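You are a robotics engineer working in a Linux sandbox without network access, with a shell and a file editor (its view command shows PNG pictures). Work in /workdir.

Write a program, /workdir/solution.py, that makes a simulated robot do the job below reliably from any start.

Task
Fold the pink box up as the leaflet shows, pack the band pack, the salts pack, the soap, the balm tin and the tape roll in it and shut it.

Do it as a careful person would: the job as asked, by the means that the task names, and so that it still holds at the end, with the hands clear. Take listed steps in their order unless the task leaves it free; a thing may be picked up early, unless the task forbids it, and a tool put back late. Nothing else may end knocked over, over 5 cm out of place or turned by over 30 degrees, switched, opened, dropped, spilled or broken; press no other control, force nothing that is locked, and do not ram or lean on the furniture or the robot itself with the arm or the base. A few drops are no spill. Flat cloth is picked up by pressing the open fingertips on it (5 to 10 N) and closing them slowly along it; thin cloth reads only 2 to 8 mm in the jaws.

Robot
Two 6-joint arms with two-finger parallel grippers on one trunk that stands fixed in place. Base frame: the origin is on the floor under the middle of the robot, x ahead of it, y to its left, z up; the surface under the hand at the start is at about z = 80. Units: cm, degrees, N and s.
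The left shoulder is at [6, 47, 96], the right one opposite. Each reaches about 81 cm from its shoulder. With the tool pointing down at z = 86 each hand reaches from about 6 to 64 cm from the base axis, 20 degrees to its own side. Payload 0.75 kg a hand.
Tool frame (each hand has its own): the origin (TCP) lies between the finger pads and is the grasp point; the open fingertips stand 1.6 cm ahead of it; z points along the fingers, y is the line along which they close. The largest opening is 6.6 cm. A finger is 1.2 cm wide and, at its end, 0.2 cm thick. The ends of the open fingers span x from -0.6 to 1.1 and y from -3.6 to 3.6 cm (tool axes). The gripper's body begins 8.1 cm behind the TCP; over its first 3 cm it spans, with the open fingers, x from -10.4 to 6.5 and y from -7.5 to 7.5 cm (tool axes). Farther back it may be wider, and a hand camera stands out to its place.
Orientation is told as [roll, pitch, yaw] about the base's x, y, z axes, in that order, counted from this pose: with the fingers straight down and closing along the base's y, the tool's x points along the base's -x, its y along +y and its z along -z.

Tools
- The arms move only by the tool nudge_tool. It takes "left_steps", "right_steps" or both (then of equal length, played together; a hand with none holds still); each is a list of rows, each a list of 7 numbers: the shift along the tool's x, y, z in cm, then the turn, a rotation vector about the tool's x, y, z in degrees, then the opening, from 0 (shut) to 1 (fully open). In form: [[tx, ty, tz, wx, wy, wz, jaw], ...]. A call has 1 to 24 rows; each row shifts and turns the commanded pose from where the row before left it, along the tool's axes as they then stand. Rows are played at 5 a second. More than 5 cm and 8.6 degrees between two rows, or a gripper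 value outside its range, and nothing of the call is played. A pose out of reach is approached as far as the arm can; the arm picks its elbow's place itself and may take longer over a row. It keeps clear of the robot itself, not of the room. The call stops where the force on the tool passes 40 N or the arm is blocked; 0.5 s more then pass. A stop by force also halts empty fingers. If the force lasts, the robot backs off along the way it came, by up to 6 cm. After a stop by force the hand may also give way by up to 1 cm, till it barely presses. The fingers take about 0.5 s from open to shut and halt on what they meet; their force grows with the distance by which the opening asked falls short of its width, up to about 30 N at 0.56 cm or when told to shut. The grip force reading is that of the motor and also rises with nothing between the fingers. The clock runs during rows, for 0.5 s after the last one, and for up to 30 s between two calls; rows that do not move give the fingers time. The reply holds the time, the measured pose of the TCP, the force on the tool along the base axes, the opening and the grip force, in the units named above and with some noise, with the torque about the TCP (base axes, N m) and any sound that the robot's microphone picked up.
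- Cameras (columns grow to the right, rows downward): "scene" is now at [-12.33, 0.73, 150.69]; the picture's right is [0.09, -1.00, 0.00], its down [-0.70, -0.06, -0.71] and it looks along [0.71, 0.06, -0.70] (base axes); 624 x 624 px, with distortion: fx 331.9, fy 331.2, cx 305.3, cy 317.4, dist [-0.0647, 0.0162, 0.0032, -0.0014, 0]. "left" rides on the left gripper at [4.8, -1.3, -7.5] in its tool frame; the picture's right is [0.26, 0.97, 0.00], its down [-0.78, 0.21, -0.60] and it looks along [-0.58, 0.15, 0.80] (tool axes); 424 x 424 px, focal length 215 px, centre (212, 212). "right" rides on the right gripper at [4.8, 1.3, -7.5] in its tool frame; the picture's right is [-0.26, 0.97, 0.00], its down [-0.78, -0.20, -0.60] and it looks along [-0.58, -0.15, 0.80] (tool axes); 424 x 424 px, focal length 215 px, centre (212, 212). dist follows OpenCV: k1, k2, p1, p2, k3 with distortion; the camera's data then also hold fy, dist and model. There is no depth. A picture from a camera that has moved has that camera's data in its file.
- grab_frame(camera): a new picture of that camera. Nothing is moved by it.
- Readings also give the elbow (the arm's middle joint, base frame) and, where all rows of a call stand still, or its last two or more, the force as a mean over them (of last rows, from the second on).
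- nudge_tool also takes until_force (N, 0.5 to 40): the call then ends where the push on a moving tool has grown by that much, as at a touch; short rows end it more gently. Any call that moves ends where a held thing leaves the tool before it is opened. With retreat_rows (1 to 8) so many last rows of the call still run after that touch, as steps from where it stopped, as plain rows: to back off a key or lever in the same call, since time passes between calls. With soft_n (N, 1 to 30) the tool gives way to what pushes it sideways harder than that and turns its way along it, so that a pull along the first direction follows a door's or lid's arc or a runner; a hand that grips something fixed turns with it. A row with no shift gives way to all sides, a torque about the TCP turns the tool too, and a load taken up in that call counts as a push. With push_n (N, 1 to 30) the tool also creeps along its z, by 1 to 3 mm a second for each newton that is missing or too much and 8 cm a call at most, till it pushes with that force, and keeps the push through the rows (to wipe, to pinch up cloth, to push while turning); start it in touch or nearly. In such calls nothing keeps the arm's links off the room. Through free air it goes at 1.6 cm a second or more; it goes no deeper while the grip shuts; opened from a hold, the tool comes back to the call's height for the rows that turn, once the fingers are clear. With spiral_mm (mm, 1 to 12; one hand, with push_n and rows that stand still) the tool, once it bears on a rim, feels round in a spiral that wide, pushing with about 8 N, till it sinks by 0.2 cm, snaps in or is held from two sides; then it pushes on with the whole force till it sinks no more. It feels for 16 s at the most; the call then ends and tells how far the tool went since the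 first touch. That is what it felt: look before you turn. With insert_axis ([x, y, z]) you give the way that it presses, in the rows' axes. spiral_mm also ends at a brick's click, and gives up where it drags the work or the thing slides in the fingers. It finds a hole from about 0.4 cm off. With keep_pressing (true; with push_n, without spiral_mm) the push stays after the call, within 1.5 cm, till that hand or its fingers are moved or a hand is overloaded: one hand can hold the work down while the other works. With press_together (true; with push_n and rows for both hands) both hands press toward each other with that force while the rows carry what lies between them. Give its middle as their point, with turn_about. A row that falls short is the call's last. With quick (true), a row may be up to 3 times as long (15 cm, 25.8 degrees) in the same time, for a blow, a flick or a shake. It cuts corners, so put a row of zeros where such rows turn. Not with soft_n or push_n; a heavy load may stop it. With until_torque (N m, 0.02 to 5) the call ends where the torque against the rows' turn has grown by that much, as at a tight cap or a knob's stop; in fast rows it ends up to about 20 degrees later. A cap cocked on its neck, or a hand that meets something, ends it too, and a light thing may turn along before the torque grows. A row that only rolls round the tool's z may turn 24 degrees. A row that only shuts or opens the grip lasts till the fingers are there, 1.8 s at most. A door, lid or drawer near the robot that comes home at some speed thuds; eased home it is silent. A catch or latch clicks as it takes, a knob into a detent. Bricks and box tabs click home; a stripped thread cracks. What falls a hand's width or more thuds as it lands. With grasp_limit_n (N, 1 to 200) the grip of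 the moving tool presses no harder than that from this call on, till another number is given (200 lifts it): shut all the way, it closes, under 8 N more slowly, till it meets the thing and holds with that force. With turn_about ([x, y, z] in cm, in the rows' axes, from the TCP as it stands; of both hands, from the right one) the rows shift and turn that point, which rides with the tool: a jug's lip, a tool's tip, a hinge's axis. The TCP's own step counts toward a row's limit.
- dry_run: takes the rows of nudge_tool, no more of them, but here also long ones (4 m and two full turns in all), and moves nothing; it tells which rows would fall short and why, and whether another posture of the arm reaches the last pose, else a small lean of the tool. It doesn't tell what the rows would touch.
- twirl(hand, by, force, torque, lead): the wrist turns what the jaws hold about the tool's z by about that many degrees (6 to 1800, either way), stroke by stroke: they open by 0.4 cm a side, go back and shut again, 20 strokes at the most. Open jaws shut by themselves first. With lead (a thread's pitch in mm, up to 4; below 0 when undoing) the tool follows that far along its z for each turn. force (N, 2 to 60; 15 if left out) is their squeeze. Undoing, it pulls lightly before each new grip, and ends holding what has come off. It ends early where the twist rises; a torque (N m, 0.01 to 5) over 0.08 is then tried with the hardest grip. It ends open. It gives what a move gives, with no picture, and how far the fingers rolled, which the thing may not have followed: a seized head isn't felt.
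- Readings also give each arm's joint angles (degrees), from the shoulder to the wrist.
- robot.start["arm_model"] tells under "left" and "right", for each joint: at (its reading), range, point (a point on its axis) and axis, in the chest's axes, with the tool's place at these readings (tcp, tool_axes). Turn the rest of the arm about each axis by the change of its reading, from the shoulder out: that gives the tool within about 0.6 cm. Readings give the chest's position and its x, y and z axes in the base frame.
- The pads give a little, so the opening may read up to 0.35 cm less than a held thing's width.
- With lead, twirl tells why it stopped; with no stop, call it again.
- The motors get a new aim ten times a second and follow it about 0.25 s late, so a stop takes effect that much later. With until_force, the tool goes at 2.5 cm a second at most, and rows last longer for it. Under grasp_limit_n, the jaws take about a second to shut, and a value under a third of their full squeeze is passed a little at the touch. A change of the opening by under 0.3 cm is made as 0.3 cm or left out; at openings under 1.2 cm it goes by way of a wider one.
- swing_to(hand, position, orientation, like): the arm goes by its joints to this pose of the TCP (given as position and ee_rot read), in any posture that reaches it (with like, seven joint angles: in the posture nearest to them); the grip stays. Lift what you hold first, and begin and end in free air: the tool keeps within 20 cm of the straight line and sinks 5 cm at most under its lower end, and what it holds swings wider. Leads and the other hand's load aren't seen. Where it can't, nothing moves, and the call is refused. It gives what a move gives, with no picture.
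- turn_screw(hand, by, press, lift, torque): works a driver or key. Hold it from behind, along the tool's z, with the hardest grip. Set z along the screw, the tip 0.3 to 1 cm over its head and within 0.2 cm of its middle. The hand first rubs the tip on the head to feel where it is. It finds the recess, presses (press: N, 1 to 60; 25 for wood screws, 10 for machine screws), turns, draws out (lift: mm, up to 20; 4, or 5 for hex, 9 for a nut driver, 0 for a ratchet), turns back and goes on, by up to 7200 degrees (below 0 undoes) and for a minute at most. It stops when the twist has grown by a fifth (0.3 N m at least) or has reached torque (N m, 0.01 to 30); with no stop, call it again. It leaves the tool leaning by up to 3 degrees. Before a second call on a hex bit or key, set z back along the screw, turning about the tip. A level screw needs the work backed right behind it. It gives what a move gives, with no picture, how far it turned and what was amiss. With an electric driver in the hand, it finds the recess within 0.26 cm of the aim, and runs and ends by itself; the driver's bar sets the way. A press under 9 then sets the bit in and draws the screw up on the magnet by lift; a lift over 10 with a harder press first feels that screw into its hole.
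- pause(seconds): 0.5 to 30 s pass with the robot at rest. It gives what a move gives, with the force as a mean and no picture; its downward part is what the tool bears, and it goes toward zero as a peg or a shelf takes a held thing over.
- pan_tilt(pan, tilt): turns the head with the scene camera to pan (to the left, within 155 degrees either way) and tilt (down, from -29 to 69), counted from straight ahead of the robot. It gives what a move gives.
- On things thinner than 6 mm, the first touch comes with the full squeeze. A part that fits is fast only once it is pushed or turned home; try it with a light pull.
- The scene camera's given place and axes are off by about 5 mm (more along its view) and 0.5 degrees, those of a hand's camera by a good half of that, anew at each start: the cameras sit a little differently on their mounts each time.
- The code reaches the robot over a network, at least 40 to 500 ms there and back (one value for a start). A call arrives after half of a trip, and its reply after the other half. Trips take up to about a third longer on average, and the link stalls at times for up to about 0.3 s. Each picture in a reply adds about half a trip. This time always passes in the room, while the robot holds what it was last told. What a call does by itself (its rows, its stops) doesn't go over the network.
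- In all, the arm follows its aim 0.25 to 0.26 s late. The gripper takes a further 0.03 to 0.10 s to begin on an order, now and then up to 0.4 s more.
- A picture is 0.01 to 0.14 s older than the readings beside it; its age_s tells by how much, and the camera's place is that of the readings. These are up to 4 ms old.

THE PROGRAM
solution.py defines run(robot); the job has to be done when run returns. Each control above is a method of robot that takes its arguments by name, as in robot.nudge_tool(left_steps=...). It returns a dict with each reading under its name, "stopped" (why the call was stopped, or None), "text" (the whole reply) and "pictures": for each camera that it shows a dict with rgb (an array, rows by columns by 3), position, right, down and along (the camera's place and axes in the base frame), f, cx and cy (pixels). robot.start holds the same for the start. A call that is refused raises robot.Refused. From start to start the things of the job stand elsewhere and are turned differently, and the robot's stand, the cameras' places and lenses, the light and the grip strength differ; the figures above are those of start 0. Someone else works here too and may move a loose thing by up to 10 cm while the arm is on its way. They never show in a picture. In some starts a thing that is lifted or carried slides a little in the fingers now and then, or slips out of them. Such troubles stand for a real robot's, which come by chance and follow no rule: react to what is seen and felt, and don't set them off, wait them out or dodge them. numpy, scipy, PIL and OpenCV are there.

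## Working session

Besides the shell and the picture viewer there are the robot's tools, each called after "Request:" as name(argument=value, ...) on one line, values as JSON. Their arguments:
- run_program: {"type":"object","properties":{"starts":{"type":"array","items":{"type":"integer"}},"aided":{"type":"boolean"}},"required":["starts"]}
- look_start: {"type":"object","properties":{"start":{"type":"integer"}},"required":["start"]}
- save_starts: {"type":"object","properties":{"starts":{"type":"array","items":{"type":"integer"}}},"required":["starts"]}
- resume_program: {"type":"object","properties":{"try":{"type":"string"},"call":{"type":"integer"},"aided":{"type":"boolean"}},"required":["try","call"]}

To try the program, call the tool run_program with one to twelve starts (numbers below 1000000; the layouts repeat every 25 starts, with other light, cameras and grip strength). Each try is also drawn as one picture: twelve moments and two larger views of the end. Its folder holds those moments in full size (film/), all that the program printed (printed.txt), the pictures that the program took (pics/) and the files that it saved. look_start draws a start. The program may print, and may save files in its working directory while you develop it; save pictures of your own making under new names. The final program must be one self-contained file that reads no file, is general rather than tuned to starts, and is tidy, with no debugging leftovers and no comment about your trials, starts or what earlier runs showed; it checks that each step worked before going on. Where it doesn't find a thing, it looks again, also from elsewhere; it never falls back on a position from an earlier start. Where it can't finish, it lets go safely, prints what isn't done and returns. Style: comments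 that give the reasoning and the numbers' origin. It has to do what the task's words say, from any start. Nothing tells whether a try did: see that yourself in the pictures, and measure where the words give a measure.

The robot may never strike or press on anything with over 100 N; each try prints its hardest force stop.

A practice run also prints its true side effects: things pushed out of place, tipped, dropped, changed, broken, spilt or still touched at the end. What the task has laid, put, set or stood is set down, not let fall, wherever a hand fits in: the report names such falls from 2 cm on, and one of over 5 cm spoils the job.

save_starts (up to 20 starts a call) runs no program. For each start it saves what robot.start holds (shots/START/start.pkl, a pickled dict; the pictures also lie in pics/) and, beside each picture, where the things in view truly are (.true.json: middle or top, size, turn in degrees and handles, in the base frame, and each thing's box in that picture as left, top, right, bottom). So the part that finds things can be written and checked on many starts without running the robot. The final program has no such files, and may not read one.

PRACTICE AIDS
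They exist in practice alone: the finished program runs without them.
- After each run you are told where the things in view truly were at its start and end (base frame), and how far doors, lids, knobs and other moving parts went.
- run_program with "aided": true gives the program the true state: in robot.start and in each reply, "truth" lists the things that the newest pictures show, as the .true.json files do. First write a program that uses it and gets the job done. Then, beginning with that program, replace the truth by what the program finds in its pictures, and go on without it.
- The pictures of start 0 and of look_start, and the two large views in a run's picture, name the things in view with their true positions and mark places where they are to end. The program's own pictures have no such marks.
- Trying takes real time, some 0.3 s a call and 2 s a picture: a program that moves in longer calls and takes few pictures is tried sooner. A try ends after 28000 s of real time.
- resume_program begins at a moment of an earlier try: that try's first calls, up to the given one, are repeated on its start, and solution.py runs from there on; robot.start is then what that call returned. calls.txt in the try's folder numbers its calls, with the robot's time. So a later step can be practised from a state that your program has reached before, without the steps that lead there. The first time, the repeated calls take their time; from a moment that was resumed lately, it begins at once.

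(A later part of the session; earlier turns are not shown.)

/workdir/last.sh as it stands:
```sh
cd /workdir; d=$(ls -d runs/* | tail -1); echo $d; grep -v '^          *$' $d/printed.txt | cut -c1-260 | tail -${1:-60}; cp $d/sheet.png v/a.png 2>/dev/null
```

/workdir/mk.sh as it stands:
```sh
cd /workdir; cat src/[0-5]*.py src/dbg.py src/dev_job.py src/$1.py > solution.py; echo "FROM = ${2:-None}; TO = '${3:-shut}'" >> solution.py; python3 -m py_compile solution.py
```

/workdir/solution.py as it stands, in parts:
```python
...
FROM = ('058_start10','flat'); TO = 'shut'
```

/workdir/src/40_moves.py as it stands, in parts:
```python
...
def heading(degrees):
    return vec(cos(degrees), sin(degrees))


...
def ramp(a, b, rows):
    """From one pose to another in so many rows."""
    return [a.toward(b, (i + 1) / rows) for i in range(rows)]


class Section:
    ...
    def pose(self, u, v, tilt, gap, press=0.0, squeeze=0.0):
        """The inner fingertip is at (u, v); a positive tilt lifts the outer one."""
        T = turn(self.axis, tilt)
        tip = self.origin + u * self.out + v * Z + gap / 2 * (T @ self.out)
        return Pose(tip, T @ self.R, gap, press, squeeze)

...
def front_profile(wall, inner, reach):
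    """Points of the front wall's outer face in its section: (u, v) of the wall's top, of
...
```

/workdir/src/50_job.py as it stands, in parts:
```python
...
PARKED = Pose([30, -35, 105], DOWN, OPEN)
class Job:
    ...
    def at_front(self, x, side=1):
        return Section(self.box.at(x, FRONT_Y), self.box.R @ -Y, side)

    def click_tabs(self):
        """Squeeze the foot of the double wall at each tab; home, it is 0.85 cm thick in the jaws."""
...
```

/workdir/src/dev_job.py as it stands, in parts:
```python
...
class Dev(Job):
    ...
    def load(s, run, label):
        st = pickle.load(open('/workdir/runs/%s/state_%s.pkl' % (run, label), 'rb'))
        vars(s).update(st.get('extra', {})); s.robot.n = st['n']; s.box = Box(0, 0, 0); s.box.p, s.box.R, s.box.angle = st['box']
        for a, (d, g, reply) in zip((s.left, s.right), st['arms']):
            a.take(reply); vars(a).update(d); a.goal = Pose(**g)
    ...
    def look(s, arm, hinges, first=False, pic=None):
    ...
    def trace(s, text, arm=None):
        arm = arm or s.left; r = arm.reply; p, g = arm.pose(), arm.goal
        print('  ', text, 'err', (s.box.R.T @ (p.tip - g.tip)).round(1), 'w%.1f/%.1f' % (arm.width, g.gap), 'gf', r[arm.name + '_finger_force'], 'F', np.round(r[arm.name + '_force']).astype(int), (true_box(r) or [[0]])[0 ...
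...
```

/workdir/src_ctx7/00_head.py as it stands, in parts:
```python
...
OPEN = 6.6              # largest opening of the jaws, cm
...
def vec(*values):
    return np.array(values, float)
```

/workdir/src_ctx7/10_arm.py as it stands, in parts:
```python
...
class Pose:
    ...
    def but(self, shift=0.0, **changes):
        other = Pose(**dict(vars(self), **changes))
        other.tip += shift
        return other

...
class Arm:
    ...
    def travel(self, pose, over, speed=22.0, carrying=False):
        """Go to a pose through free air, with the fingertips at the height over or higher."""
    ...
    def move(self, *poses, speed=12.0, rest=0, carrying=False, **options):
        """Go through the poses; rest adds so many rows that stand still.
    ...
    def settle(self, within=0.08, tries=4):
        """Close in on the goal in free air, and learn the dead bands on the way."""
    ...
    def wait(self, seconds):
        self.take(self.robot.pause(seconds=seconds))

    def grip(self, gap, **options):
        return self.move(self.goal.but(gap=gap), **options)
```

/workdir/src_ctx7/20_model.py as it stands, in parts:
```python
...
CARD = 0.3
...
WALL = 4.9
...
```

```bash
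cd /workdir && for s in 3 0 7 12; do echo "## $s"; grep -A14 "saved placed" runs/057_start$s/printed.txt | grep -v "^look" | cut -c1-170; grep -A8 "   240 err" runs/057_start$s/printed.txt | grep -v "^look" | tail -n +2| cut -c1-170 | head -5; done; grep -h SOUND runs/0[345]*/printed.txt | cut -c1-150 | sort | uniq -c | sort -rn | head
```

```text
## 3
== saved placed call 294 t 559.8
   vee tilt -42 err [0.1 0.3 1.2] w2.9/2.8 gf 1.3 F [ -7 -14   7] [39.6, 27.0] frontE-=90 top=17 inner=103 front=64
   wall up err [ 0.1 -0.3  0.1] w2.9/2.8 gf 3.6 F [-11 -27   5] [39.7, 27.1] frontE-=90 side-=90 inner=83 front=90
   half over err [ 0.2 -0.2  0.7] w2.9/2.8 gf 2.9 F [ 1 -6 14] [39.7, 27.2] frontE-=90 side-=90 top=17 front=90 inner=100
== saved half call 310 t 567.0
   STOP 311 stopped in row 3 (right hand): the held thing left the tool; the commanded pose is now the measured one
   straddled err [-0.1  0.  -0.6] w6.1/6.1 gf 0.1 F [ 2 -1  5] [39.7, 27.5] frontE-=89 inner=114 top=19 front=84
   240 err [-0.  -0.1 -0.3] w3.7/2.8 gf 9.0 F [-10  10   5] [39.9, 27.3] frontE-=89 inner=119 top=17 front=85
   270 err [-0.4 -0.2 -0.5] w2.4/1.0 gf 9.0 F [-6  4  1] [39.3, 26.4] front=90 inner=136 top=19 frontE-=90 side-=90 back=-2
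   squeezed err [ 0.   0.3 -0.1] w2.1/1.0 gf 27.9 F [ 1 -1 -7] [39.8, 27.1] front=91 inner=135 top=24 frontE-=90 side-=90 back=-3
snap ([40.0, 26.6, 80.2], 1.0, 0) inner=79 side+=91 top=12 front=51 backE+=72 frontE-=86 side-=88
== saved roll call 328 t 602.9
   270 err [-0.4 -0.2 -0.5] w2.4/1.0 gf 9.0 F [-6  4  1] [39.3, 26.4] front=90 inner=136 top=19 frontE-=90 side-=90 back=-2
   squeezed err [ 0.   0.3 -0.1] w2.1/1.0 gf 27.9 F [ 1 -1 -7] [39.8, 27.1] front=91 inner=135 top=24 frontE-=90 side-=90 back=-3
snap ([40.0, 26.6, 80.2], 1.0, 0) inner=79 side+=91 top=12 front=51 backE+=72 frontE-=86 side-=88
== saved roll call 328 t 602.9
Traceback (most recent call last):
## 0
== saved placed call 319 t 813.4
   vee tilt -42 err [0.2 0.3 0.3] w2.9/2.8 gf 0.1 F [ -7 -12   6] [39.4, 21.9] top=103 front=54 frontE+=88
   wall up err [ 0.3 -0.2 -0.4] w2.9/2.8 gf 0.9 F [ -8 -17   2] [39.4, 21.9] frontE-=89 top=83 front=83 frontE+=92
   half over err [ 0.2 -0.   0.3] w2.9/2.8 gf 5.2 F [ 2 -6 13] [39.4, 21.9] frontE-=89 side+=90 top=95 front=84 inner=8 frontE+=89
== saved half call 335 t 825.3
   STOP 342 stopped in row 5 (right hand): the held thing left the tool; the commanded pose is now the measured one
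   straddled err [0.1 0.  0.6] w6.1/6.1 gf 0.2 F [ 9 -8 -2] [39.4, 21.9] frontE-=89 frontE+=89 side+=90 top=92 front=86 inner=22
   240 err [0.2 0.1 0.5] w3.9/2.8 gf 3.2 F [-10   9   5] [39.6, 21.6] frontE+=90 frontE-=90 side+=90 top=97 front=88 inner=36
   270 err [0.2 0.2 0.9] w2.1/1.0 gf 10.3 F [-9 11  9] [39.5, 21.6] frontE+=90 side+=90 inner=61 front=89 top=98 frontE-=90
   squeezed err [0.3 0.1 0.9] w2.0/1.0 gf 28.4 F [-13  11   8] [39.5, 21.4] frontE+=90 side+=90 inner=62 front=89 top=97 frontE-=90
snap ([39.5, 20.2, 80.2], -1.0, 0) side+=88 inner=30 top=82 front=51 backE+=72 frontE-=87 side-=90 backE-=74
== saved roll call 356 t 875.5
   270 err [0.2 0.2 0.9] w2.1/1.0 gf 10.3 F [-9 11  9] [39.5, 21.6] frontE+=90 side+=90 inner=61 front=89 top=98 frontE-=90
   squeezed err [0.3 0.1 0.9] w2.0/1.0 gf 28.4 F [-13  11   8] [39.5, 21.4] frontE+=90 side+=90 inner=62 front=89 top=97 frontE-=90
snap ([39.5, 20.2, 80.2], -1.0, 0) side+=88 inner=30 top=82 front=51 backE+=72 frontE-=87 side-=90 backE-=74
== saved roll call 356 t 875.5
Traceback (most recent call last):
## 7
== saved placed call 264 t 611.6
   vee tilt -42 err [0.3 0.3 1.2] w2.8/2.8 gf 0.1 F [-10 -23  15] [39.6, 24.1] frontE-=121 top=112 front=50 frontE+=121
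   wall up err [ 0.5 -0.  -0.3] w2.7/2.8 gf 2.2 F [ 2 -1  4] [39.6, 24.1] frontE-=90 side+=91 top=96 front=89 frontE+=90
   half over err [0.5 0.1 0.8] w2.7/2.8 gf 3.2 F [ 2 -1 16] [39.6, 24.1] frontE-=90 side+=91 top=98 front=90 inner=9 frontE+=90
== saved half call 281 t 622.2
   straddled err [-0.3  0.2 -0.3] w6.1/6.1 gf 0.1 F [ 3 -3  7] [39.6, 24.2] frontE-=90 frontE+=90 side+=91 top=99 inner=17 front=90
   240 err [ 0.1 -0.4  0.1] w3.5/2.8 gf 3.6 F [-14  10   3] [39.9, 23.8] frontE-=90 frontE+=90 side+=91 top=99 front=90 inner=41
   STOP 290 stopped in row 2 (left hand): the held thing left the tool; the commanded pose is now the measured one
   270 err [0.4 0.  0.8] w2.2/1.0 gf 10.4 F [-13  10   0] [40.0, 23.5] frontE+=90 side+=91 inner=58 front=90 top=99 frontE-=90
   squeezed err [ 0.4 -0.   0.8] w2.1/1.0 gf 25.0 F [16 -9 13] [39.9, 23.5] frontE+=90 side+=91 inner=60 front=90 top=98 frontE-=90
snap ([40.2, 22.4, 80.2], -1.0, 0) side+=90 inner=30 top=81 front=52 backE+=71 frontE-=87 side-=90
== saved roll call 302 t 671.5
   STOP 290 stopped in row 2 (left hand): the held thing left the tool; the commanded pose is now the measured one
   270 err [0.4 0.  0.8] w2.2/1.0 gf 10.4 F [-13  10   0] [40.0, 23.5] frontE+=90 side+=91 inner=58 front=90 top=99 frontE-=90
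   squeezed err [ 0.4 -0.   0.8] w2.1/1.0 gf 25.0 F [16 -9 13] [39.9, 23.5] frontE+=90 side+=91 inner=60 front=90 top=98 frontE-=90
snap ([40.2, 22.4, 80.2], -1.0, 0) side+=90 inner=30 top=81 front=52 backE+=71 frontE-=87 side-=90
== saved roll call 302 t 671.5
## 12
== saved placed call 380 t 747.5
   vee tilt -42 err [-0.   0.1  0.8] w2.8/2.8 gf 0.1 F [ -7 -15   8] [39.7, 22.0] frontE-=96 top=107 front=54
   wall up err [-0.  -0.3 -0. ] w2.9/2.8 gf 1.4 F [ -8 -19   5] [39.7, 22.0] frontE-=90 top=85 front=90
   half over err [-0.  -0.2  0.6] w2.8/2.8 gf 5.9 F [ 1 -6 15] [39.8, 22.1] frontE-=90 top=98 front=90 inner=8
== saved half call 397 t 755.6
   straddled err [-0.3  0.3 -0.1] w6.1/6.1 gf 0.1 F [ 2 -1  6] [39.8, 22.2] frontE-=90 inner=14 top=99 front=90
   240 err [-0.  -0.1 -0. ] w3.9/2.8 gf 3.0 F [-6  5  3] [40.1, 21.9] frontE-=90 inner=37 top=99 front=90
   STOP 407 stopped in row 1 (left hand): the held thing left the tool; the commanded pose is now the measured one
   270 err [ 0.2 -0.3  0.7] w2.3/1.0 gf 9.4 F [-11   9   2] [40.0, 21.2] inner=57 front=90 top=99 frontE-=90
   squeezed err [ 0.1 -0.3  0.7] w2.1/1.0 gf 32.3 F [ 16 -12  12] [39.9, 21.2] inner=59 front=90 top=98 frontE-=90
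snap ([40.2, 20.5, 80.2], -1.0, 0) inner=29 side+=92 top=83 front=52 backE+=68 frontE-=87 side-=90
== saved roll call 418 t 797.6
   STOP 407 stopped in row 1 (left hand): the held thing left the tool; the commanded pose is now the measured one
   270 err [ 0.2 -0.3  0.7] w2.3/1.0 gf 9.4 F [-11   9   2] [40.0, 21.2] inner=57 front=90 top=99 frontE-=90
   squeezed err [ 0.1 -0.3  0.7] w2.1/1.0 gf 32.3 F [ 16 -12  12] [39.9, 21.2] inner=59 front=90 top=98 frontE-=90
snap ([40.2, 20.5, 80.2], -1.0, 0) inner=29 side+=92 top=83 front=52 backE+=68 frontE-=87 side-=90
== saved roll call 418 t 797.6
      1    SOUND 303 heard: click, click
```

```bash
cd /workdir && cat > src/x16.py <<'E'
def script(J):
    J.load(*FROM)
    self = J; left, right = J.left, J.right
    def cage(inner, tilt, slack=0.0, squeeze=0.0):
        top, _, touch = front_profile(90, inner, 3.9)
        return self.at_front(8.5).pose(*touch, tilt, (top - touch) @ heading(tilt) + slack, 0, squeeze)
    pin = left.goal
    left.move(*ramp(left.goal, pin.but(0.8 * Z, press=0), 2), pin.but(8.5 * Z, press=0))
    wide = cage(200, 4, 1.1)
    left.move(wide.but(3.5 * Z))
    left.settle(0.15)
    left.move(wide, speed=6, grasp_limit_n=200)
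    self.trace("straddled")
    left.move(cage(212, 7, .4), cage(225, 11), cage(240, 15), speed=2)
    self.trace("240")
    right.move(right.goal.but(self.box.R @ -Y * 0.5, press=0, gap=4.0))
    right.move(right.goal.but(-8 * right.goal.R[:, 2]))
    left.move(cage(255, 15), speed=2)
    self.trace("255")
    left.move(cage(270, 15), speed=2)
    self.trace("270")
    left.move(left.goal.but(squeeze=.7), rest=5)
    self.trace("squeezed")
    left.move(left.goal.but(gap=3.5, squeeze=0))
    left.move(left.goal.but(-7 * left.goal.R[:, 2]))
    left.grip(OPEN)
    right.travel(PARKED, 100)
    self.look(left, ["front", "top", "inner"])
    print(J.click_tabs())
E
sh mk.sh x16 "('057_start7','half')"
```

```text
(no output)
```

Request:
resume_program(try="057_start7", call=281, aided=true)

```text
start 7: the program ran to its end; ended at 708 s after 37 calls; force stops 1, the hardest at 45 N; side effects: none; picture: runs/063_start7/film.png
truly, at the start (base frame, cm): pink box middle [56.6, 33.2, 80.1], turned 8.0 degrees; band pack middle [53.5, 5.6, 81.5], turned -87.0 degrees; pink box inside top [56.5, 33.3, 80.3], turned 8.0 degrees; salts pack middle [46.1, 5.8, 81.6], turned -94.0 degrees; soap middle [38.8, 5.7, 81.3], turned -88.0 degrees; balm tin middle [50.0, -4.2, 81.3], turned -90.0 degrees; tape roll middle [41.5, -4.2, 81.6], turned -90.0 degrees; pink box left side middle [43.1, 31.2, 80.1], turned to 0.0 degrees (shut 90.0, open 0.0); pink box left front ear middle [44.7, 20.5, 80.1], turned to -0.0 degrees (shut 90.0, open 0.0); pink box left back ear middle [41.6, 41.6, 80.1], turned to 0.0 degrees (shut 90.0, open 0.0); pink box front wall middle [58.1, 22.6, 80.1], turned to -0.0 degrees (shut 90.0, open 0.0); dark goods tray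 middle [46.0, 1.0, 80.5], turned -90.0 degrees; pink box wall top middle [58.5, 19.9, 80.1], turned to -0.0 degrees (shut 90.0, open 0.0); pink box inner wall middle [58.9, 17.2, 80.1], turned to -0.0 degrees (shut 90.0, open 0.0); pink box back wall middle [55.0, 43.7, 80.1], turned to -0.0 degrees (shut 90.0, open 0.0); pink box left lid wing middle [41.1, 52.1, 80.1], turned to 0.0 degrees (shut 90.0, open 0.0)
truly, at the end (base frame, cm): pink box middle [40.6, 26.7, 80.2], turned 4.0 degrees; band pack middle [53.5, 5.6, 81.5], turned -87.0 degrees; pink box inside top [40.6, 26.9, 80.3], turned 4.0 degrees; salts pack middle [46.1, 5.8, 81.6], turned -94.0 degrees; soap middle [38.8, 5.7, 81.3], turned -88.0 degrees; balm tin middle [50.0, -4.2, 81.3], turned -90.0 degrees; tape roll middle [41.5, -4.2, 81.6], turned -90.0 degrees; pink box left front ear middle [32.8, 17.8, 82.7], turned to 79.3 degrees (shut 90.0, open 0.0); pink box inner wall middle [41.4, 14.6, 84.6], turned to 24.5 degrees (shut 90.0, open 0.0); pink box left side middle [29.4, 26.0, 82.6], turned to 87.6 degrees (shut 90.0, open 0.0); pink box front wall middle [41.3, 16.2, 80.9], turned to 18.2 degrees (shut 90.0, open 0.0); pink box wall top middle [41.4, 13.9, 82.0], turned to 65.6 degrees (shut 90.0, open 0.0); pink box left back ear middle [31.5, 34.6, 82.7], turned to 77.1 degrees (shut 90.0, open 0.0); pink box right front ear middle [50.2, 18.2, 83.0], turned to 64.2 degrees (shut 90.0, open 0.0); pink box right side middle [52.2, 27.5, 82.6], turned to 79.9 degrees (shut 90.0, open 0.0); pink box back wall middle [39.9, 37.3, 80.2], turned to -0.0 degrees (shut 90.0, open 0.0)
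truly, parts that move: pink box left side turns from 90 (shut) to 0 (open) degrees: 0 at the start, 0 to 151.7 on the way, 87.6 at the end; pink box left front ear turns from 90 (shut) to 0 (open) degrees: -0 at the start, -49.4 to 144.9 on the way, 79.3 at the end; pink box left back ear turns from 90 (shut) to 0 (open) degrees: 0 at the start, -49.4 to 144.1 on the way, 77.1 at the end; pink box front wall turns from 90 (shut) to 0 (open) degrees: -0 at the start, -0.1 to 90.5 on the way, 18.2 at the end; pink box wall top turns from 90 (shut) to 0 (open) degrees: -0 at the start, -0 to 142.9 on the way, 65.6 at the end; pink box inner wall turns from 90 (shut) to 0 (open) degrees: -0 at the start, -0.3 to 59.1 on the way, 24.5 at the end; pink box back wall turns from 90 (shut) to 0 (open) degrees: -0 at the start, -0.5 to 0.5 on the way, -0 at the end; pink box left lid wing turns from 90 (shut) to 0 (open) degrees: 0 at the start, 0 to 0.6 on the way, 0.5 at the end
```

```bash
cd /workdir && sh last.sh 30
```

```text
runs/063_start7
   straddled err [-0.3  0.4 -0.5] w5.6/5.6 gf 0.0 F [ 2 -2  6] [39.6, 24.2] frontE-=90 frontE+=90 side+=91 top=99 front=90 inner=11
   240 err [-0.2  0.2  0.5] w3.6/3.6 gf 0.4 F [ 9 -6  3] [39.7, 24.2] frontE-=90 frontE+=90 side+=91 top=99 front=90 inner=40
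   STOP 291 stopped in row 3 (left hand): the held thing left the tool; the commanded pose is now the measured one
   255 err [ 0.4 -0.3  0.7] w2.7/2.8 gf 4.9 F [14 -8 13] [40.1, 23.4] frontE+=90 side+=91 top=99 inner=57 front=90 frontE-=90
   270 err [ 0.7 -0.1  1.1] w2.6/1.9 gf 25.4 F [-12  10   8] [40.3, 23.1] frontE+=90 side+=91 top=98 inner=58 front=90 frontE-=90
   squeezed err [ 0.7 -0.   1.1] w2.6/1.9 gf 25.9 F [16 -7 16] [40.3, 23.1] frontE+=90 side+=91 top=98 inner=59 front=90 frontE-=90
look 301 q0.91 20 tw [-1.4 -1.1  0.7] box [40.4 22.8] 1.9 ([40.4, 22.8], 2.0) front=52 top=82 inner=30
look 304 q0.74 23 tw [-1.  -0.8  0.5] box [40.4 22.8] 2.1 ([40.4, 22.8], 2.0) 
   tab err [ 0.1 -0.3  0.6] w0.2/1.0 gf 27.8 F [-12  10   0] [40.5, 27.8] frontE+=42 inner=19 top=67 front=11 side+=80 frontE-=79
look 311 q0.87 112 tw [-1.3 -0.4  0.3] box [40.6 27.7] 2.0 ([40.6, 27.7], 2.0) 
   tab err [ 0.3 -0.3  0.5] w0.2/1.0 gf 25.8 F [-8  8  1] [40.8, 27.5] frontE-=90
look 318 q0.64 115 tw [-1.2 -0.2  0.7] box [40.6 26.8] 3.9 ([40.6, 26.7], 4.0) front=18 top=66 inner=24
False
```

```bash
cd /workdir && grep -l "click, click" runs/*/printed.txt; grep -v '^ *$' runs/034_start16/printed.txt | cut -c1-200 | tail -22; grep -v '^ *$' runs/035_start16/printed.txt | cut -c1-200 | head -12
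```

```text
runs/035_start16/printed.txt
-1 [np.float64(14.948383656308096), np.float64(15.640951106458353)]
look 262 q0.81 62 tw [-1.9  0.8  4.8] box [39.6 23.2] 2.1 ([39.6, 23.2], 2.0) front=42
look 267 q0.91 43 tw [-1.5 -1.2  2.3] box [39.7 23.4] 1.8 ([39.7, 23.3], 2.0) front=42
   ready err [ 0.2 -0.  -0.2] w2.8/2.8 gf 0.1 F [ 7 12 -4] [39.7, 23.3] 
   vee err [0.4 0.4 1.1] w2.8/2.8 gf 0.4 F [ -9 -19  14] [39.7, 23.3] frontE-=112 top=109 front=56 frontE+=112
   wall up err [ 0.6  0.  -0.4] w2.8/2.8 gf 0.6 F [ -8 -17   3] [39.8, 23.6] frontE-=90 top=95 front=88
snap ([39.8, 23.6, 80.1], 0.0, 0) frontE-=90 backE+=73 side+=90 top=95 front=88 inner=2 side-=90 frontE+=90
   half over err [ 0.4 -0.1 -0.1] w2.9/2.8 gf 3.5 F [ 0 -4 12] [39.8, 23.6] frontE-=90 top=98 front=89 inner=9 frontE+=90
   half over err [0.4 0.1 0.5] w2.9/2.8 gf 3.3 F [ 2  1 15] [39.8, 23.6] frontE-=90 top=98 front=90 inner=11 frontE+=90
snap ([39.8, 23.6, 80.1], 0.0, 0) frontE-=90 backE+=73 side+=90 top=98 front=90 side-=90 inner=11 frontE+=90
== saved half call 277 t 505.5
   unpinned err [-0.  -0.1 -0.1] w3.0/3.0 gf 0.0 F [ 0 -1 -5] [39.8, 23.6] frontE-=90 top=99 front=90 inner=12 frontE+=90
snap ([39.8, 23.6, 80.1], 0.0, 0) frontE-=90 top=99 front=90 side-=91 inner=12 side+=91 backE+=73 backE-=74
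   straddled err [-0.   0.2 -0.4] w6.2/6.1 gf 0.1 F [ 1 -2  4] [39.8, 23.6] frontE-=90 top=99 front=90 inner=12
   240 err [ 0.1 -0.  -0.1] w4.9/2.8 gf 8.1 F [-6  6  4] [40.2, 23.2] frontE-=90 top=99 front=90 inner=23
   270 err [-0.  -0.1  0.1] w4.1/1.0 gf 10.0 F [-2  3  4] [40.0, 22.3] inner=38 front=90 top=99 frontE-=90
   squeezed err [-0.2  0.  -0.1] w1.7/1.0 gf 23.5 F [ 8 -6 -3] [39.8, 23.4] inner=93 front=89 frontE-=90
look 296 q0.79 45 tw [-1.8  0.4  3.6] box [39.8 23.6] 0.1 ([39.8, 23.6], 0.0) front=89 top=72 inner=101
snap ([39.8, 23.6, 80.2], 0.0, 0) top=72 side+=91 inner=101 front=89 backE+=73 side-=91 backE-=74
== saved roll call 297 t 545.8
squeeze w 0.81 gf 30 {'front': 89.9, 'top': 72.3, 'inner': 107.9}
time_s: 560.9
left_position: [46.43, 15.65, 82.66]
left_ee_rot: [1.8, -0.5, -3.7]
left_force: [-9.1, 8.4, 4.4]
left_mean force: [-9.21, 8.68, 3.93]
left_ft_torque: [-0.2, -0.22, -0.03]
left_grip_width: 0.81
left_finger_force: 30.1
left_joint angles: [38.5, 40.5, 0.0, 73.7, -1.9, 66.4, 35.5]
left_elbow: [24.8, 32.11, 114.9]
right_position: [30.04, -34.81, 106.47]
```

```bash
cd /workdir && cat > src/x16.py <<'E'
def script(J):
    J.load(*FROM)
    self = J; left, right = J.left, J.right
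    top = vec(CARD / 2, WALL + CARD / 2)
    def cage(touch, tilt, slack=0.0, press=0.0, squeeze=0.0):
        return self.at_front(8.5).pose(*touch, tilt, (top - touch) @ heading(tilt) + slack, press, squeeze)
    def on(inner): return front_profile(90, inner, 3.9)[2]
    pin = left.goal
    left.move(*ramp(left.goal, pin.but(0.8 * Z, press=0), 2), pin.but(8.5 * Z, press=0))
    wide = cage(on(200), 4, 1.1)
    left.move(wide.but(3.5 * Z))
    left.settle(0.15)
    left.move(wide, speed=6, grasp_limit_n=200)
    self.trace("straddled")
    T = 10
    left.move(cage(on(212), 7, .4), cage(on(225), T), cage(on(236), T), cage(vec(-3.0, 0.4), T, 0, 3), speed=2, rest=2)
    self.trace("240")
    right.move(right.goal.but(self.box.R @ -Y * 0.5, press=0, gap=4.0))
    right.move(right.goal.but(-8 * right.goal.R[:, 2]))
    self.trace("free")
    left.move(cage(vec(-0.8, 0.5), T, 0, 0, 0.7), speed=12, rest=4)
    self.trace("270")
    left.wait(3)
    self.trace("squeezed")
    left.move(left.goal.but(gap=3.5, squeeze=0))
    left.move(left.goal.but(-7 * left.goal.R[:, 2]))
    left.grip(OPEN)
    right.travel(PARKED, 100)
    self.look(left, ["front", "top", "inner"])
    if J.box.angle['front'] > 80: print(J.click_tabs())
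E
sh mk.sh x16 "('057_start7','half')"
```

```text
(no output)
```

Request:
resume_program(try="057_start7", call=281, aided=true)

```text
start 7: the program ran to its end; ended at 706 s after 36 calls; force stops 0; side effects: none; picture: runs/064_start7/film.png
truly, at the start (base frame, cm): pink box middle [56.6, 33.2, 80.1], turned 8.0 degrees; band pack middle [53.5, 5.6, 81.5], turned -87.0 degrees; pink box inside top [56.5, 33.3, 80.3], turned 8.0 degrees; salts pack middle [46.1, 5.8, 81.6], turned -94.0 degrees; soap middle [38.8, 5.7, 81.3], turned -88.0 degrees; balm tin middle [50.0, -4.2, 81.3], turned -90.0 degrees; tape roll middle [41.5, -4.2, 81.6], turned -90.0 degrees; pink box left side middle [43.1, 31.2, 80.1], turned to 0.0 degrees (shut 90.0, open 0.0); pink box left front ear middle [44.7, 20.5, 80.1], turned to -0.0 degrees (shut 90.0, open 0.0); pink box left back ear middle [41.6, 41.6, 80.1], turned to 0.0 degrees (shut 90.0, open 0.0); pink box front wall middle [58.1, 22.6, 80.1], turned to -0.0 degrees (shut 90.0, open 0.0); dark goods tray middle [46.0, 1.0, 80.5], turned -90.0 degrees; pink box wall top middle [58.5, 19.9, 80.1], turned to -0.0 degrees (shut 90.0, open 0.0); pink box inner wall middle [58.9, 17.2, 80.1], turned to -0.0 degrees (shut 90.0, open 0.0); pink box back wall middle [55.0, 43.7, 80.1], turned to -0.0 degrees (shut 90.0, open 0.0); pink box left lid wing middle [41.1, 52.1, 80.1], turned to 0.0 degrees (shut 90.0, open 0.0)
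truly, at the end (base frame, cm): pink box middle [40.5, 23.1, 80.2], turned 1.0 degrees; band pack middle [53.5, 5.6, 81.5], turned -87.0 degrees; pink box inside top [40.5, 23.3, 80.3], turned 1.0 degrees; salts pack middle [46.1, 5.8, 81.6], turned -94.0 degrees; soap middle [38.8, 5.7, 81.3], turned -88.0 degrees; balm tin middle [50.0, -4.2, 81.3], turned -90.0 degrees; tape roll middle [41.5, -4.2, 81.6], turned -90.0 degrees; pink box left front ear middle [32.4, 15.1, 82.6], turned to 89.6 degrees (shut 90.0, open 0.0); pink box wall top middle [40.6, 15.2, 85.1], turned to 83.8 degrees (shut 90.0, open 0.0); pink box inner wall middle [40.6, 15.6, 82.7], turned to 95.3 degrees (shut 90.0, open 0.0); pink box front wall middle [40.6, 14.9, 82.6], turned to 89.5 degrees (shut 90.0, open 0.0); pink box left side middle [29.3, 22.9, 82.6], turned to 90.7 degrees (shut 90.0, open 0.0); pink box left back ear middle [31.8, 31.3, 82.6], turned to 77.2 degrees (shut 90.0, open 0.0); pink box right side middle [51.6, 23.3, 82.6], turned to 90.6 degrees (shut 90.0, open 0.0); pink box back wall middle [40.2, 33.7, 80.2], turned to -0.2 degrees (shut 90.0, open 0.0); dark goods tray middle [46.0, 1.0, 80.5], turned -90.0 degrees
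truly, parts that move: pink box left side turns from 90 (shut) to 0 (open) degrees: 0 at the start, 0 to 90.8 on the way, 90.7 at the end; pink box left front ear turns from 90 (shut) to 0 (open) degrees: -0 at the start, -0 to 89.6 on the way, 89.6 at the end; pink box left back ear turns from 90 (shut) to 0 (open) degrees: 0 at the start, 0 to 77.3 on the way, 77.2 at the end; pink box front wall turns from 90 (shut) to 0 (open) degrees: -0 at the start, -0 to 90.5 on the way, 89.5 at the end; pink box wall top turns from 90 (shut) to 0 (open) degrees: -0 at the start, -0 to 99.1 on the way, 83.8 at the end; pink box inner wall turns from 90 (shut) to 0 (open) degrees: -0 at the start, -0 to 109.8 on the way, 95.3 at the end; pink box back wall turns from 90 (shut) to 0 (open) degrees: -0 at the start, -0.4 to 2 on the way, -0.2 at the end; pink box left lid wing turns from 90 (shut) to 0 (open) degrees: 0 at the start, 0 to 0 on the way, 0 at the end
```

```bash
cd /workdir && sh last.sh 30
```

```text
runs/064_start7
   straddled err [-0.4  0.2 -0.5] w5.6/5.6 gf 0.0 F [ 1 -2  5] [39.6, 24.2] side+=91 top=99 front=90 inner=11
   240 err [-0.2  0.2 -0.1] w3.9/3.9 gf 1.6 F [ 2  2 12] [39.7, 24.0] side+=91 top=99 front=90 inner=46
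   free err [-0.2  0.2 -0.1] w3.9/3.9 gf 1.6 F [ 2  2 12] [39.7, 24.0] side+=91 top=99 front=90 inner=46
   270 err [0.5 0.1 0.4] w2.8/1.7 gf 25.2 F [-5  4  7] [40.1, 22.9] inner=64 front=90 top=94
   squeezed err [ 0.3 -0.3  0.4] w1.0/1.7 gf 19.2 F [-6  3  5] [39.9, 23.5] front=90 inner=110 top=70
look 300 q0.63 19 tw [-1.  -0.9  0.4] box [39.8 23.6] 1.0 ([39.8, 23.6], 1.0) front=90 top=70 inner=108
look 303 q0.69 20 tw [-1.2 -0.8  0.3] box [39.8 23.6] 1.0 ([39.8, 23.6], 1.0) 
   tab err [ 0.1 -0.1 -0.1] w0.8/1.0 gf 27.7 F [-11  10   0] [40.2, 23.5] 
look 310 q0.88 56 tw [-1.4 -0.3  0. ] box [40.2 23.4] 1.1 ([40.2, 23.4], 1.0) 
   tab err [ 0.2 -0.2 -0.2] w0.8/1.0 gf 28.0 F [-7  9  0] [40.5, 23.2] 
   SOUND 313 heard: click, click
look 317 q0.84 56 tw [-1.5 -0.3 -0. ] box [40.5 23.1] 1.0 ([40.5, 23.1], 1.0) front=90 top=84 inner=95
True
```

```bash
cd /workdir && for s in 3 0 1; do echo "## $s"; sed -n '/saved ears/,/saved front/p' runs/057_start$s/printed.txt | cut -c1-190; done
```

```text
## 3
== saved ears call 196 t 389.0
look 200 q0.50 55 tw [ 2.6 -1.3  2. ] box [39.6 39.7] 21.2 ([39.5, 39.9], 21.0) side-=72
look 208 q0.71 73 tw [ 0.8 -1.7  2.1] box [39.6 37.6] -0.0 ([39.5, 37.6], 0.0) side-=86
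look 211 q0.82 91 tw [-0.2 -1.5  1.7] box [39.4 37.6] -0.1 ([39.5, 37.6], 0.0) top=0 inner=0
   pinch tilt -1.9 slid 0.16 spare 0.20 amiss 0.0 err [-0.2  0.3 -0.2] w6.3/6.6 gf 10.6 F [ 0  1 33] [39.5, 37.4] 
   stroke 0>63 press 18 pinch 12.0 err [-0.4  0.2 -0.8] w3.4/5.5 gf 0.1 F [ 5 -1 14] [39.5, 38.3] top=9 inner=9
look 221 q0.81 83 tw [-0.2 -1.6  1.6] box [39.8 38.8] -0.0 ([39.8, 38.8], 0.0) top=9 inner=9
   pinch tilt 1.0 slid -0.01 spare 0.02 amiss 0.0 err [-0.1  0.4 -0.3] w6.1/6.6 gf 9.4 F [ 2 -3 30] [39.8, 38.8] 
   stroke 18>81 press 14 pinch 11.0 err [ 0.   0.  -0.1] w4.9/5.0 gf 5.3 F [ 4 -5 24] [39.9, 39.1] inner=57 top=26
look 229 q0.80 91 tw [-0.4 -1.8  1.2] box [40.1 39.2] -0.9 ([40.1, 39.2], -1.0) top=11 inner=26
   pinch tilt 1.0 slid 0.01 spare -1.10 amiss 0.0 err [-0.2  1.  -0.3] w5.0/6.6 gf 9.1 F [-2  7 33] [40.1, 39.2] inner=37 top=16
   stroke 37>142 press 14 pinch 11.0 err [0.1 0.  0. ] w1.2/1.0 gf 10.0 F [ 5 -5 23] [40.2, 39.4] inner=133 top=24 frontE+=80 frontE-=80
look 238 q0.77 85 tw [ 0.2 -1.7  0.7] box [40.4 39.5] -0.9 ([40.4, 39.5], -1.0) top=13 inner=76
snap ([40.4, 39.5, 80.2], -1.0, 0) inner=76 top=13 frontE+=77 frontE-=64 side+=76 side-=86 backE+=72
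== saved inner call 239 t 470.2
look 242 q0.80 103 tw [ 0.4 -1.9  1.3] box [40.4 39.5] -1.1 ([40.4, 39.5], -1.0) front=-0
   pinch tilt -2.0 slid 0.03 spare 0.33 amiss 0.0 err [-0.4  0.3 -0.5] w6.4/6.6 gf 11.4 F [ 1 -1 30] [40.3, 39.9] 
   stroke 0>63 press 18 pinch 12.0 err [-0.4 -0.1 -0.5] w5.2/5.6 gf 10.6 F [ 3 -7 21] [40.4, 40.8] front=49 inner=82 top=20 frontE-=75 side-=73
look 252 q0.76 79 tw [ 0.6 -2.   0.9] box [40.6 41.1] -2.1 ([40.7, 41.1], -2.0) front=18
   pinch tilt 1.0 slid 0.03 spare 0.39 amiss 0.0 err [-0.4  0.2 -0.6] w6.5/6.6 gf 9.0 F [ 2 -2 18] [40.7, 41.3] 
   stroke 18>81 press 14 pinch 11.0 err [-0.4 -0.2 -0.5] w5.1/5.3 gf 4.4 F [-8 -7 14] [40.6, 42.0] front=70 frontE+=83 frontE-=82
look 262 q0.80 84 tw [ 0.2 -2.1  1.1] box [40.8 42.6] -2.0 ([40.8, 42.6], -2.0) front=28
   pinch tilt 1.0 slid 0.02 spare 0.38 amiss 0.0 err [-0.4  0.3 -0.6] w6.5/6.6 gf 8.3 F [ 2 -1 20] [40.8, 42.6] 
   stroke 28>88 press 14 pinch 11.0 err [-0.4  0.1 -0.6] w4.3/5.0 gf 2.6 F [-8 -5 16] [40.7, 42.9] front=91 inner=73 frontE+=93 frontE-=93 side+=78 side-=78
look 271 q0.84 41 tw [-0.  -2.1  1.2] box [40.9 43.7] -1.0 ([40.9, 43.7], -1.0) front=47
snap ([40.9, 43.7, 80.2], -1.0, 0) inner=73 top=13 front=47 frontE-=76 side+=78 side-=78 backE+=72 backE-=72
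== saved front call 272 t 528.4
## 0
== saved ears call 209 t 564.8
look 213 q0.83 85 tw [ 2.4 -1.1 -5.5] box [39.9 28.4] 16.0 ([39.9, 28.4], 16.0) side-=73
look 221 q0.87 87 tw [ 2.5 -1.4 -5.2] box [39.6 27.2] -0.0 ([39.5, 27.2], 0.0) side-=90
look 224 q0.82 102 tw [ 2.5 -1.  -5.1] box [39.6 27.2] 0.2 ([39.5, 27.2], 0.0) top=0 inner=0
   pinch tilt -1.9 slid 0.16 spare 0.12 amiss 0.0 err [-0.2  0.3 -0.1] w6.2/6.6 gf 11.1 F [ 5 -3 30] [39.6, 27.0] 
   stroke 0>63 press 18 pinch 12.0 err [ 0.4  1.1 -1. ] w2.5/5.4 gf 0.0 F [ 7  1 13] [39.1, 26.6] top=7
look 234 q0.87 93 tw [ 2.8 -1.3 -5. ] box [38.9 26.8] 0.1 ([38.9, 26.8], 0.0) top=7 inner=-1
   pinch tilt -0.6 slid 0.01 spare 0.08 amiss 0.0 err [-0.2  0.5 -0. ] w6.1/6.6 gf 11.8 F [-4  2 30] [38.9, 26.8] 
   stroke 6>69 press 18 pinch 12.0 err [0.7 0.3 0.2] w4.9/5.3 gf 11.7 F [ 8 -6 19] [38.9, 27.2] inner=16 top=46
look 242 q0.83 83 tw [ 2.9 -1.6 -5.3] box [38.5 27.4] -0.9 ([38.5, 27.4], -1.0) top=19 inner=0
   pinch tilt 1.0 slid 0.07 spare 0.06 amiss 0.0 err [-0.1  0.5 -0.2] w6.1/6.6 gf 9.1 F [ 1  1 21] [38.6, 27.4] 
   stroke 19>82 press 14 pinch 11.0 err [0.7 0.4 0. ] w4.8/5.0 gf 5.3 F [10 -6 19] [38.5, 27.6] inner=14 top=66
look 252 q0.85 94 tw [ 3.1 -1.9 -5.5] box [38.4 28.2] -1.9 ([38.4, 28.2], -2.0) top=30 inner=2
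   pinch tilt 1.0 slid 0.06 spare -0.20 amiss 0.0 err [-0.2  0.5 -0.2] w5.9/6.6 gf 8.7 F [ 0  1 24] [38.4, 28.2] 
   STOP 256 stopped in row 19 (left hand): the held thing left the tool; the commanded pose is now the measured one
   STOP 257 stopped in row 1 (left hand): the held thing left the tool; the commanded pose is now the measured one
   STOP 258 stopped in row 1 (left hand): the held thing left the tool; the commanded pose is now the measured one
   stroke 32>144 press 14 pinch 11.0 err [0.5 0.5 0. ] w0.9/0.8 gf 0.0 F [ 2 -1 24] [38.2, 28.1] inner=4 top=132 frontE-=81 frontE+=81 side+=75
look 264 q0.76 68 tw [ 2.6 -2.5 -5.4] box [38.3 28.4] -2.0 ([38.3, 28.4], -2.0) top=84 inner=3
snap ([38.3, 28.4, 80.2], -2.0, 0) inner=3 top=84 frontE+=75 frontE-=68 side+=75 side-=89 backE+=72
== saved inner call 265 t 695.8
look 268 q0.84 90 tw [ 2.9 -2.4 -5.1] box [38.3 28.4] -2.1 ([38.3, 28.4], -2.0) front=-0
   pinch tilt -2.0 slid 0.03 spare -0.04 amiss 0.0 err [-0.2  0.5 -0.3] w6.0/6.6 gf 10.2 F [ 2 -1 28] [38.3, 28.3] top=88
   stroke 0>63 press 18 pinch 12.0 err [ 0.5  0.5 -0.4] w4.2/5.3 gf 10.9 F [ 8  0 17] [38.2, 29.0] front=36 top=115 frontE+=99 frontE-=92 side+=81 side-=86
look 278 q0.70 66 tw [ 3.1 -1.9 -5.8] box [38.2 29.5] -3.8 ([38.1, 29.5], -4.0) front=11
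   pinch tilt 0.8 slid 0.01 spare 0.12 amiss 0.0 err [-0.2  0.4 -0.1] w6.2/6.6 gf 9.0 F [ 0 -1 26] [38.1, 29.5] 
   stroke 11>74 press 14 pinch 11.0 err [0.7 0.2 0. ] w4.8/5.2 gf 5.3 F [ 8 -7 20] [38.1, 29.6] front=69 frontE+=89 frontE-=92 side+=79 side-=77
look 288 q0.86 44 tw [ 3.  -1.8 -6. ] box [37.8 30.4] -4.0 ([37.8, 30.4], -4.0) front=31
   pinch tilt 1.0 slid 0.08 spare -0.28 amiss 0.0 err [-0.2  0.5 -0.2] w5.8/6.6 gf 8.9 F [-2  1 26] [37.8, 30.3] 
   stroke 31>88 press 14 pinch 11.0 err [0.5 0.7 0. ] w4.5/4.6 gf 0.1 F [ 1  4 26] [37.8, 30.3] front=89 top=70 frontE+=107 frontE-=109
look 297 q0.88 35 tw [ 2.9 -1.6 -6.4] box [37.8 30.4] -3.9 ([37.8, 30.4], -4.0) front=48
snap ([37.8, 30.4, 80.2], -4.0, 0) inner=2 top=70 front=48 frontE-=78 side+=80 side-=80 backE+=72 backE-=74
== saved front call 298 t 773.7
## 1
== saved ears call 165 t 374.3
look 169 q0.80 75 tw [-1.   1.   3.9] box [42.2 29.8] 22.0 ([42.2, 29.9], 22.0) side-=73
look 178 q0.76 74 tw [-0.9  1.1  3.7] box [40.1 28.5] 0.0 ([40.1, 28.5], 0.0) side-=89
look 181 q0.79 92 tw [-1.3  1.3  2.8] box [40.1 28.5] 0.2 ([40.1, 28.5], 0.0) top=1 inner=0
   pinch tilt -1.8 slid -0.01 spare 0.37 amiss 0.0 err [-0.   0.4 -0.1] w6.4/6.6 gf 9.4 F [ 5 -2 27] [40.0, 28.5] 
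   stroke 1>64 press 18 pinch 12.0 err [-0.8  0.3 -1.6] w3.2/5.7 gf 0.0 F [ 2 -4 11] [40.1, 29.6] top=18
look 191 q0.78 73 tw [-1.4  1.3  2.8] box [40.3 30.1] 0.0 ([40.3, 30.1], 0.0) top=18 inner=-0
   pinch tilt 1.0 slid 0.01 spare 0.27 amiss 0.0 err [-0.3  0.5 -0.3] w6.3/6.6 gf 9.5 F [ 4 -4 26] [40.3, 30.1] 
   stroke 18>81 press 14 pinch 11.0 err [-0.9 -0.  -0.8] w4.7/5.2 gf 9.3 F [ 2 -5 18] [40.4, 31.5] inner=9 top=61
look 199 q0.75 69 tw [-1.6  1.   2.9] box [40.5 31.6] 1.0 ([40.5, 31.6], 1.0) top=31 inner=1
   pinch tilt 1.0 slid 0.01 spare -0.28 amiss 0.0 err [-0.3  0.4 -0.3] w5.8/6.6 gf 9.2 F [-2  3 24] [40.5, 31.6] 
   STOP 203 stopped in row 19 (left hand): the held thing left the tool; the commanded pose is now the measured one
   stroke 32>144 press 14 pinch 11.0 err [-0.6  0.  -0.6] w0.8/0.8 gf 3.6 F [-12  -3  16] [40.6, 32.0] inner=5 top=130 frontE+=80
look 209 q0.75 58 tw [-1.6  0.9  3.1] box [40.9 32.6] 1.9 ([40.9, 32.6], 2.0) top=73 inner=2
snap ([40.9, 32.6, 80.2], 2.0, 0) inner=2 top=73 frontE-=82 frontE+=78 side-=89 side+=76
== saved inner call 210 t 473.8
look 213 q0.85 103 tw [-1.7  0.2  3.7] box [40.9 32.6] 2.0 ([40.9, 32.6], 2.0) front=-0
   pinch tilt -2.0 slid 0.18 spare -0.30 amiss 0.0 err [-0.2  0.3 -0.2] w5.8/6.6 gf 9.4 F [-1  1 30] [40.5, 37.2] inner=-1 top=33
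   stroke 0>63 press 18 pinch 12.0 err [-0.8  0.7 -1.8] w1.9/5.0 gf 1.4 F [ 1 -2  6] [40.7, 37.3] inner=7 top=114
look 221 q0.87 88 tw [-1.8  0.5  2.9] box [40.8 38. ] 3.2 ([40.8, 38.0], 3.0) front=-0
   pinch tilt -2.0 slid 3.19 spare -4.12 amiss 0.4 err [-0.6 -1.  -0.2] w1.9/6.6 gf 8.2 F [  5 -12  22] [40.3, 39.1] top=0
look 229 q0.77 72 tw [-1.9  0.6  2.9] box [40.2 39.6] 3.0 ([40.2, 39.6], 3.0) front=-0
   pinch tilt -1.6 slid 3.22 spare -3.95 amiss 0.4 err [-0.3 -1.1 -0.1] w2.1/6.6 gf 7.8 F [  1 -10  19] [39.9, 40.6] top=0
look 237 q0.80 81 tw [-1.9  0.6  3.1] box [39.9 40.6] 2.9 ([39.9, 40.6], 3.0) front=-0
   pinch tilt -1.2 slid 1.50 spare -1.39 amiss 0.4 err [-0.3 -0.6 -0.1] w4.7/6.6 gf 9.4 F [ 12 -11  25] [39.8, 40.9] top=0
look 244 q0.80 89 tw [-1.9  0.6  3.3] box [39.7 41. ] 3.0 ([39.7, 41.0], 3.0) front=-0
   pinch tilt -0.8 slid 3.40 spare -4.50 amiss 0.4 err [-0.5 -1.  -0.1] w1.6/6.6 gf 7.3 F [  4 -12  21] [39.5, 42.2] top=0
look 252 q0.79 80 tw [-1.8  0.5  3.4] box [39.5 42.3] 2.9 ([39.5, 42.3], 3.0) front=-0
   pinch tilt -0.4 slid 3.91 spare -6.05 amiss 0.4 err [-0.4 -0.4 -0.2] w0.0/6.6 gf 16.0 F [ 2 -8 16] [39.0, 44.9] top=1
look 260 q0.80 70 tw [-1.8  0.7  3.6] box [39.  44.9] 3.0 ([39.0, 44.9], 3.0) front=-1
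   pinch tilt -0.0 slid 0.76 spare -0.58 amiss 0.0 err [-0.4 -0.1 -0.2] w5.5/6.6 gf 9.5 F [-1 -4 20] [39.0, 45.0] top=2
   stroke 0>63 press 18 pinch 12.0 err [-0.4  0.6 -1.3] w0.0/4.7 gf 14.8 F [-7 -1  2] [39.2, 44.8] 
look 270 q0.70 85 tw [-2.1  0.4  3.4] box [39.2 44.9] 3.0 ([39.2, 44.9], 3.0) front=0
   pinch tilt -0.0 slid 0.87 spare -0.63 amiss 0.4 err [-0.1 -0.2 -0.1] w5.4/6.6 gf 9.7 F [ 4 -6 22] [39.2, 44.9] top=1
look 277 q0.68 80 tw [-1.9  0.2  3.7] box [39.2 44.8] 3.0 ([39.2, 44.8], 3.0) front=-0
   pinch tilt 0.4 slid 0.06 spare -0.80 amiss 0.0 err [-0.1  0.6 -0.2] w5.2/6.6 gf 9.4 F [ 2  4 23] [39.2, 44.8] 
   stroke 0>63 press 18 pinch 12.0 err [-0.2  0.7 -1.4] w1.0/4.5 gf 0.1 F [-8 -3  3] [39.2, 44.6] 
look 286 q0.81 93 tw [-2.2  0.1  4.1] box [39.2 44.6] 3.0 ([39.2, 44.6], 3.0) front=0
   pinch tilt 0.4 slid 0.01 spare 0.48 amiss 0.0 err [-0.2  0.  -0.2] w6.5/6.6 gf 9.0 F [ 6 -1 24] [39.2, 44.6] top=1
   stroke 0>63 press 18 pinch 12.0 err [-0.3  0.5 -1.4] w2.4/5.8 gf 0.0 F [-8 -3  3] [39.2, 44.4] 
look 295 q0.78 90 tw [-2.1  0.3  3.8] box [39.1 44.6] 3.0 ([39.1, 44.6], 3.0) front=0
   pinch tilt 0.5 slid 0.53 spare -0.24 amiss 0.0 err [-0.   0.1 -0.2] w5.8/6.6 gf 9.4 F [ 6 -4 22] [39.1, 44.7] top=2
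   stroke 0>56 press 18 pinch 12.0 err [-0.6  0.8 -1.3] w2.3/5.2 gf 0.1 F [-9 -2  3] [39.1, 44.6] 
look 305 q0.79 92 tw [-2.   0.3  3.6] box [39.1 44.6] 3.0 ([39.1, 44.6], 3.0) front=0
   pinch tilt 0.4 slid 0.48 spare -1.14 amiss -0.5 err [-0.3  0.4 -0.2] w4.9/6.6 gf 9.5 F [ 2  4 26] [39.1, 44.6] 
look 313 q0.75 89 tw [-1.9  0.3  3.6] box [39.1 44.6] 3.0 ([39.1, 44.6], 3.0) front=-0
   pinch tilt -0.1 slid 0.15 spare 0.12 amiss 0.0 err [-0.   0.  -0.2] w6.2/6.6 gf 9.2 F [ 2 -2 21] [39.1, 44.6] top=3
   stroke 0>63 press 18 pinch 12.0 err [-0.4  0.6 -1.4] w0.7/5.4 gf 0.0 F [-5 -1  3] [39.1, 44.5] 
look 323 q0.81 95 tw [-2.2  0.3  4. ] box [39.1 44.4] 3.0 ([39.1, 44.4], 3.0) front=0
   pinch tilt -0.1 slid 0.08 spare 0.38 amiss 0.0 err [-0.1 -0.1 -0.2] w6.4/6.6 gf 10.0 F [ 5 -3 26] [39.1, 44.4] top=0
   stroke 0>63 press 18 pinch 12.0 err [-0.3  0.6 -1.5] w2.4/5.7 gf 0.0 F [-9 -2  3] [39.3, 44.3] 
look 332 q0.78 95 tw [-2.3  0.3  4. ] box [39.2 44.3] 3.0 ([39.2, 44.3], 3.0) front=0
   pinch tilt -0.1 slid 0.33 spare 0.14 amiss 0.0 err [-0.1 -0.2 -0.1] w6.2/6.6 gf 9.8 F [ 5 -4 23] [39.2, 44.3] top=0
   stroke 0>63 press 18 pinch 12.0 err [-0.4  0.6 -1.3] w1.5/5.4 gf 0.0 F [-8 -2  3] [39.4, 44.1] 
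look 342 q0.79 93 tw [-2.   0.3  3.7] box [39.3 44. ] 3.0 ([39.3, 44.0], 3.0) front=0
   pinch tilt -0.1 slid 0.99 spare -0.85 amiss 0.4 err [-0.2 -0.4 -0.1] w5.2/6.6 gf 9.3 F [ 0 -4 21] [39.3, 44.1] top=1
Traceback (most recent call last):
  File "solution.py", line 1586, in run
    try: script(J)
         ~~~~~~^^^
  File "solution.py", line 1610, in script
    if step == 'front': J.fold('front', 38, 88)
                        ~~~~~~^^^^^^^^^^^^^^^^^
  File "solution.py", line 1116, in fold
    raise Trouble("the %s panel would not fold" % name)
<run_path>.Trouble: the front panel would not fold

                                                                                                                                                                                              
```

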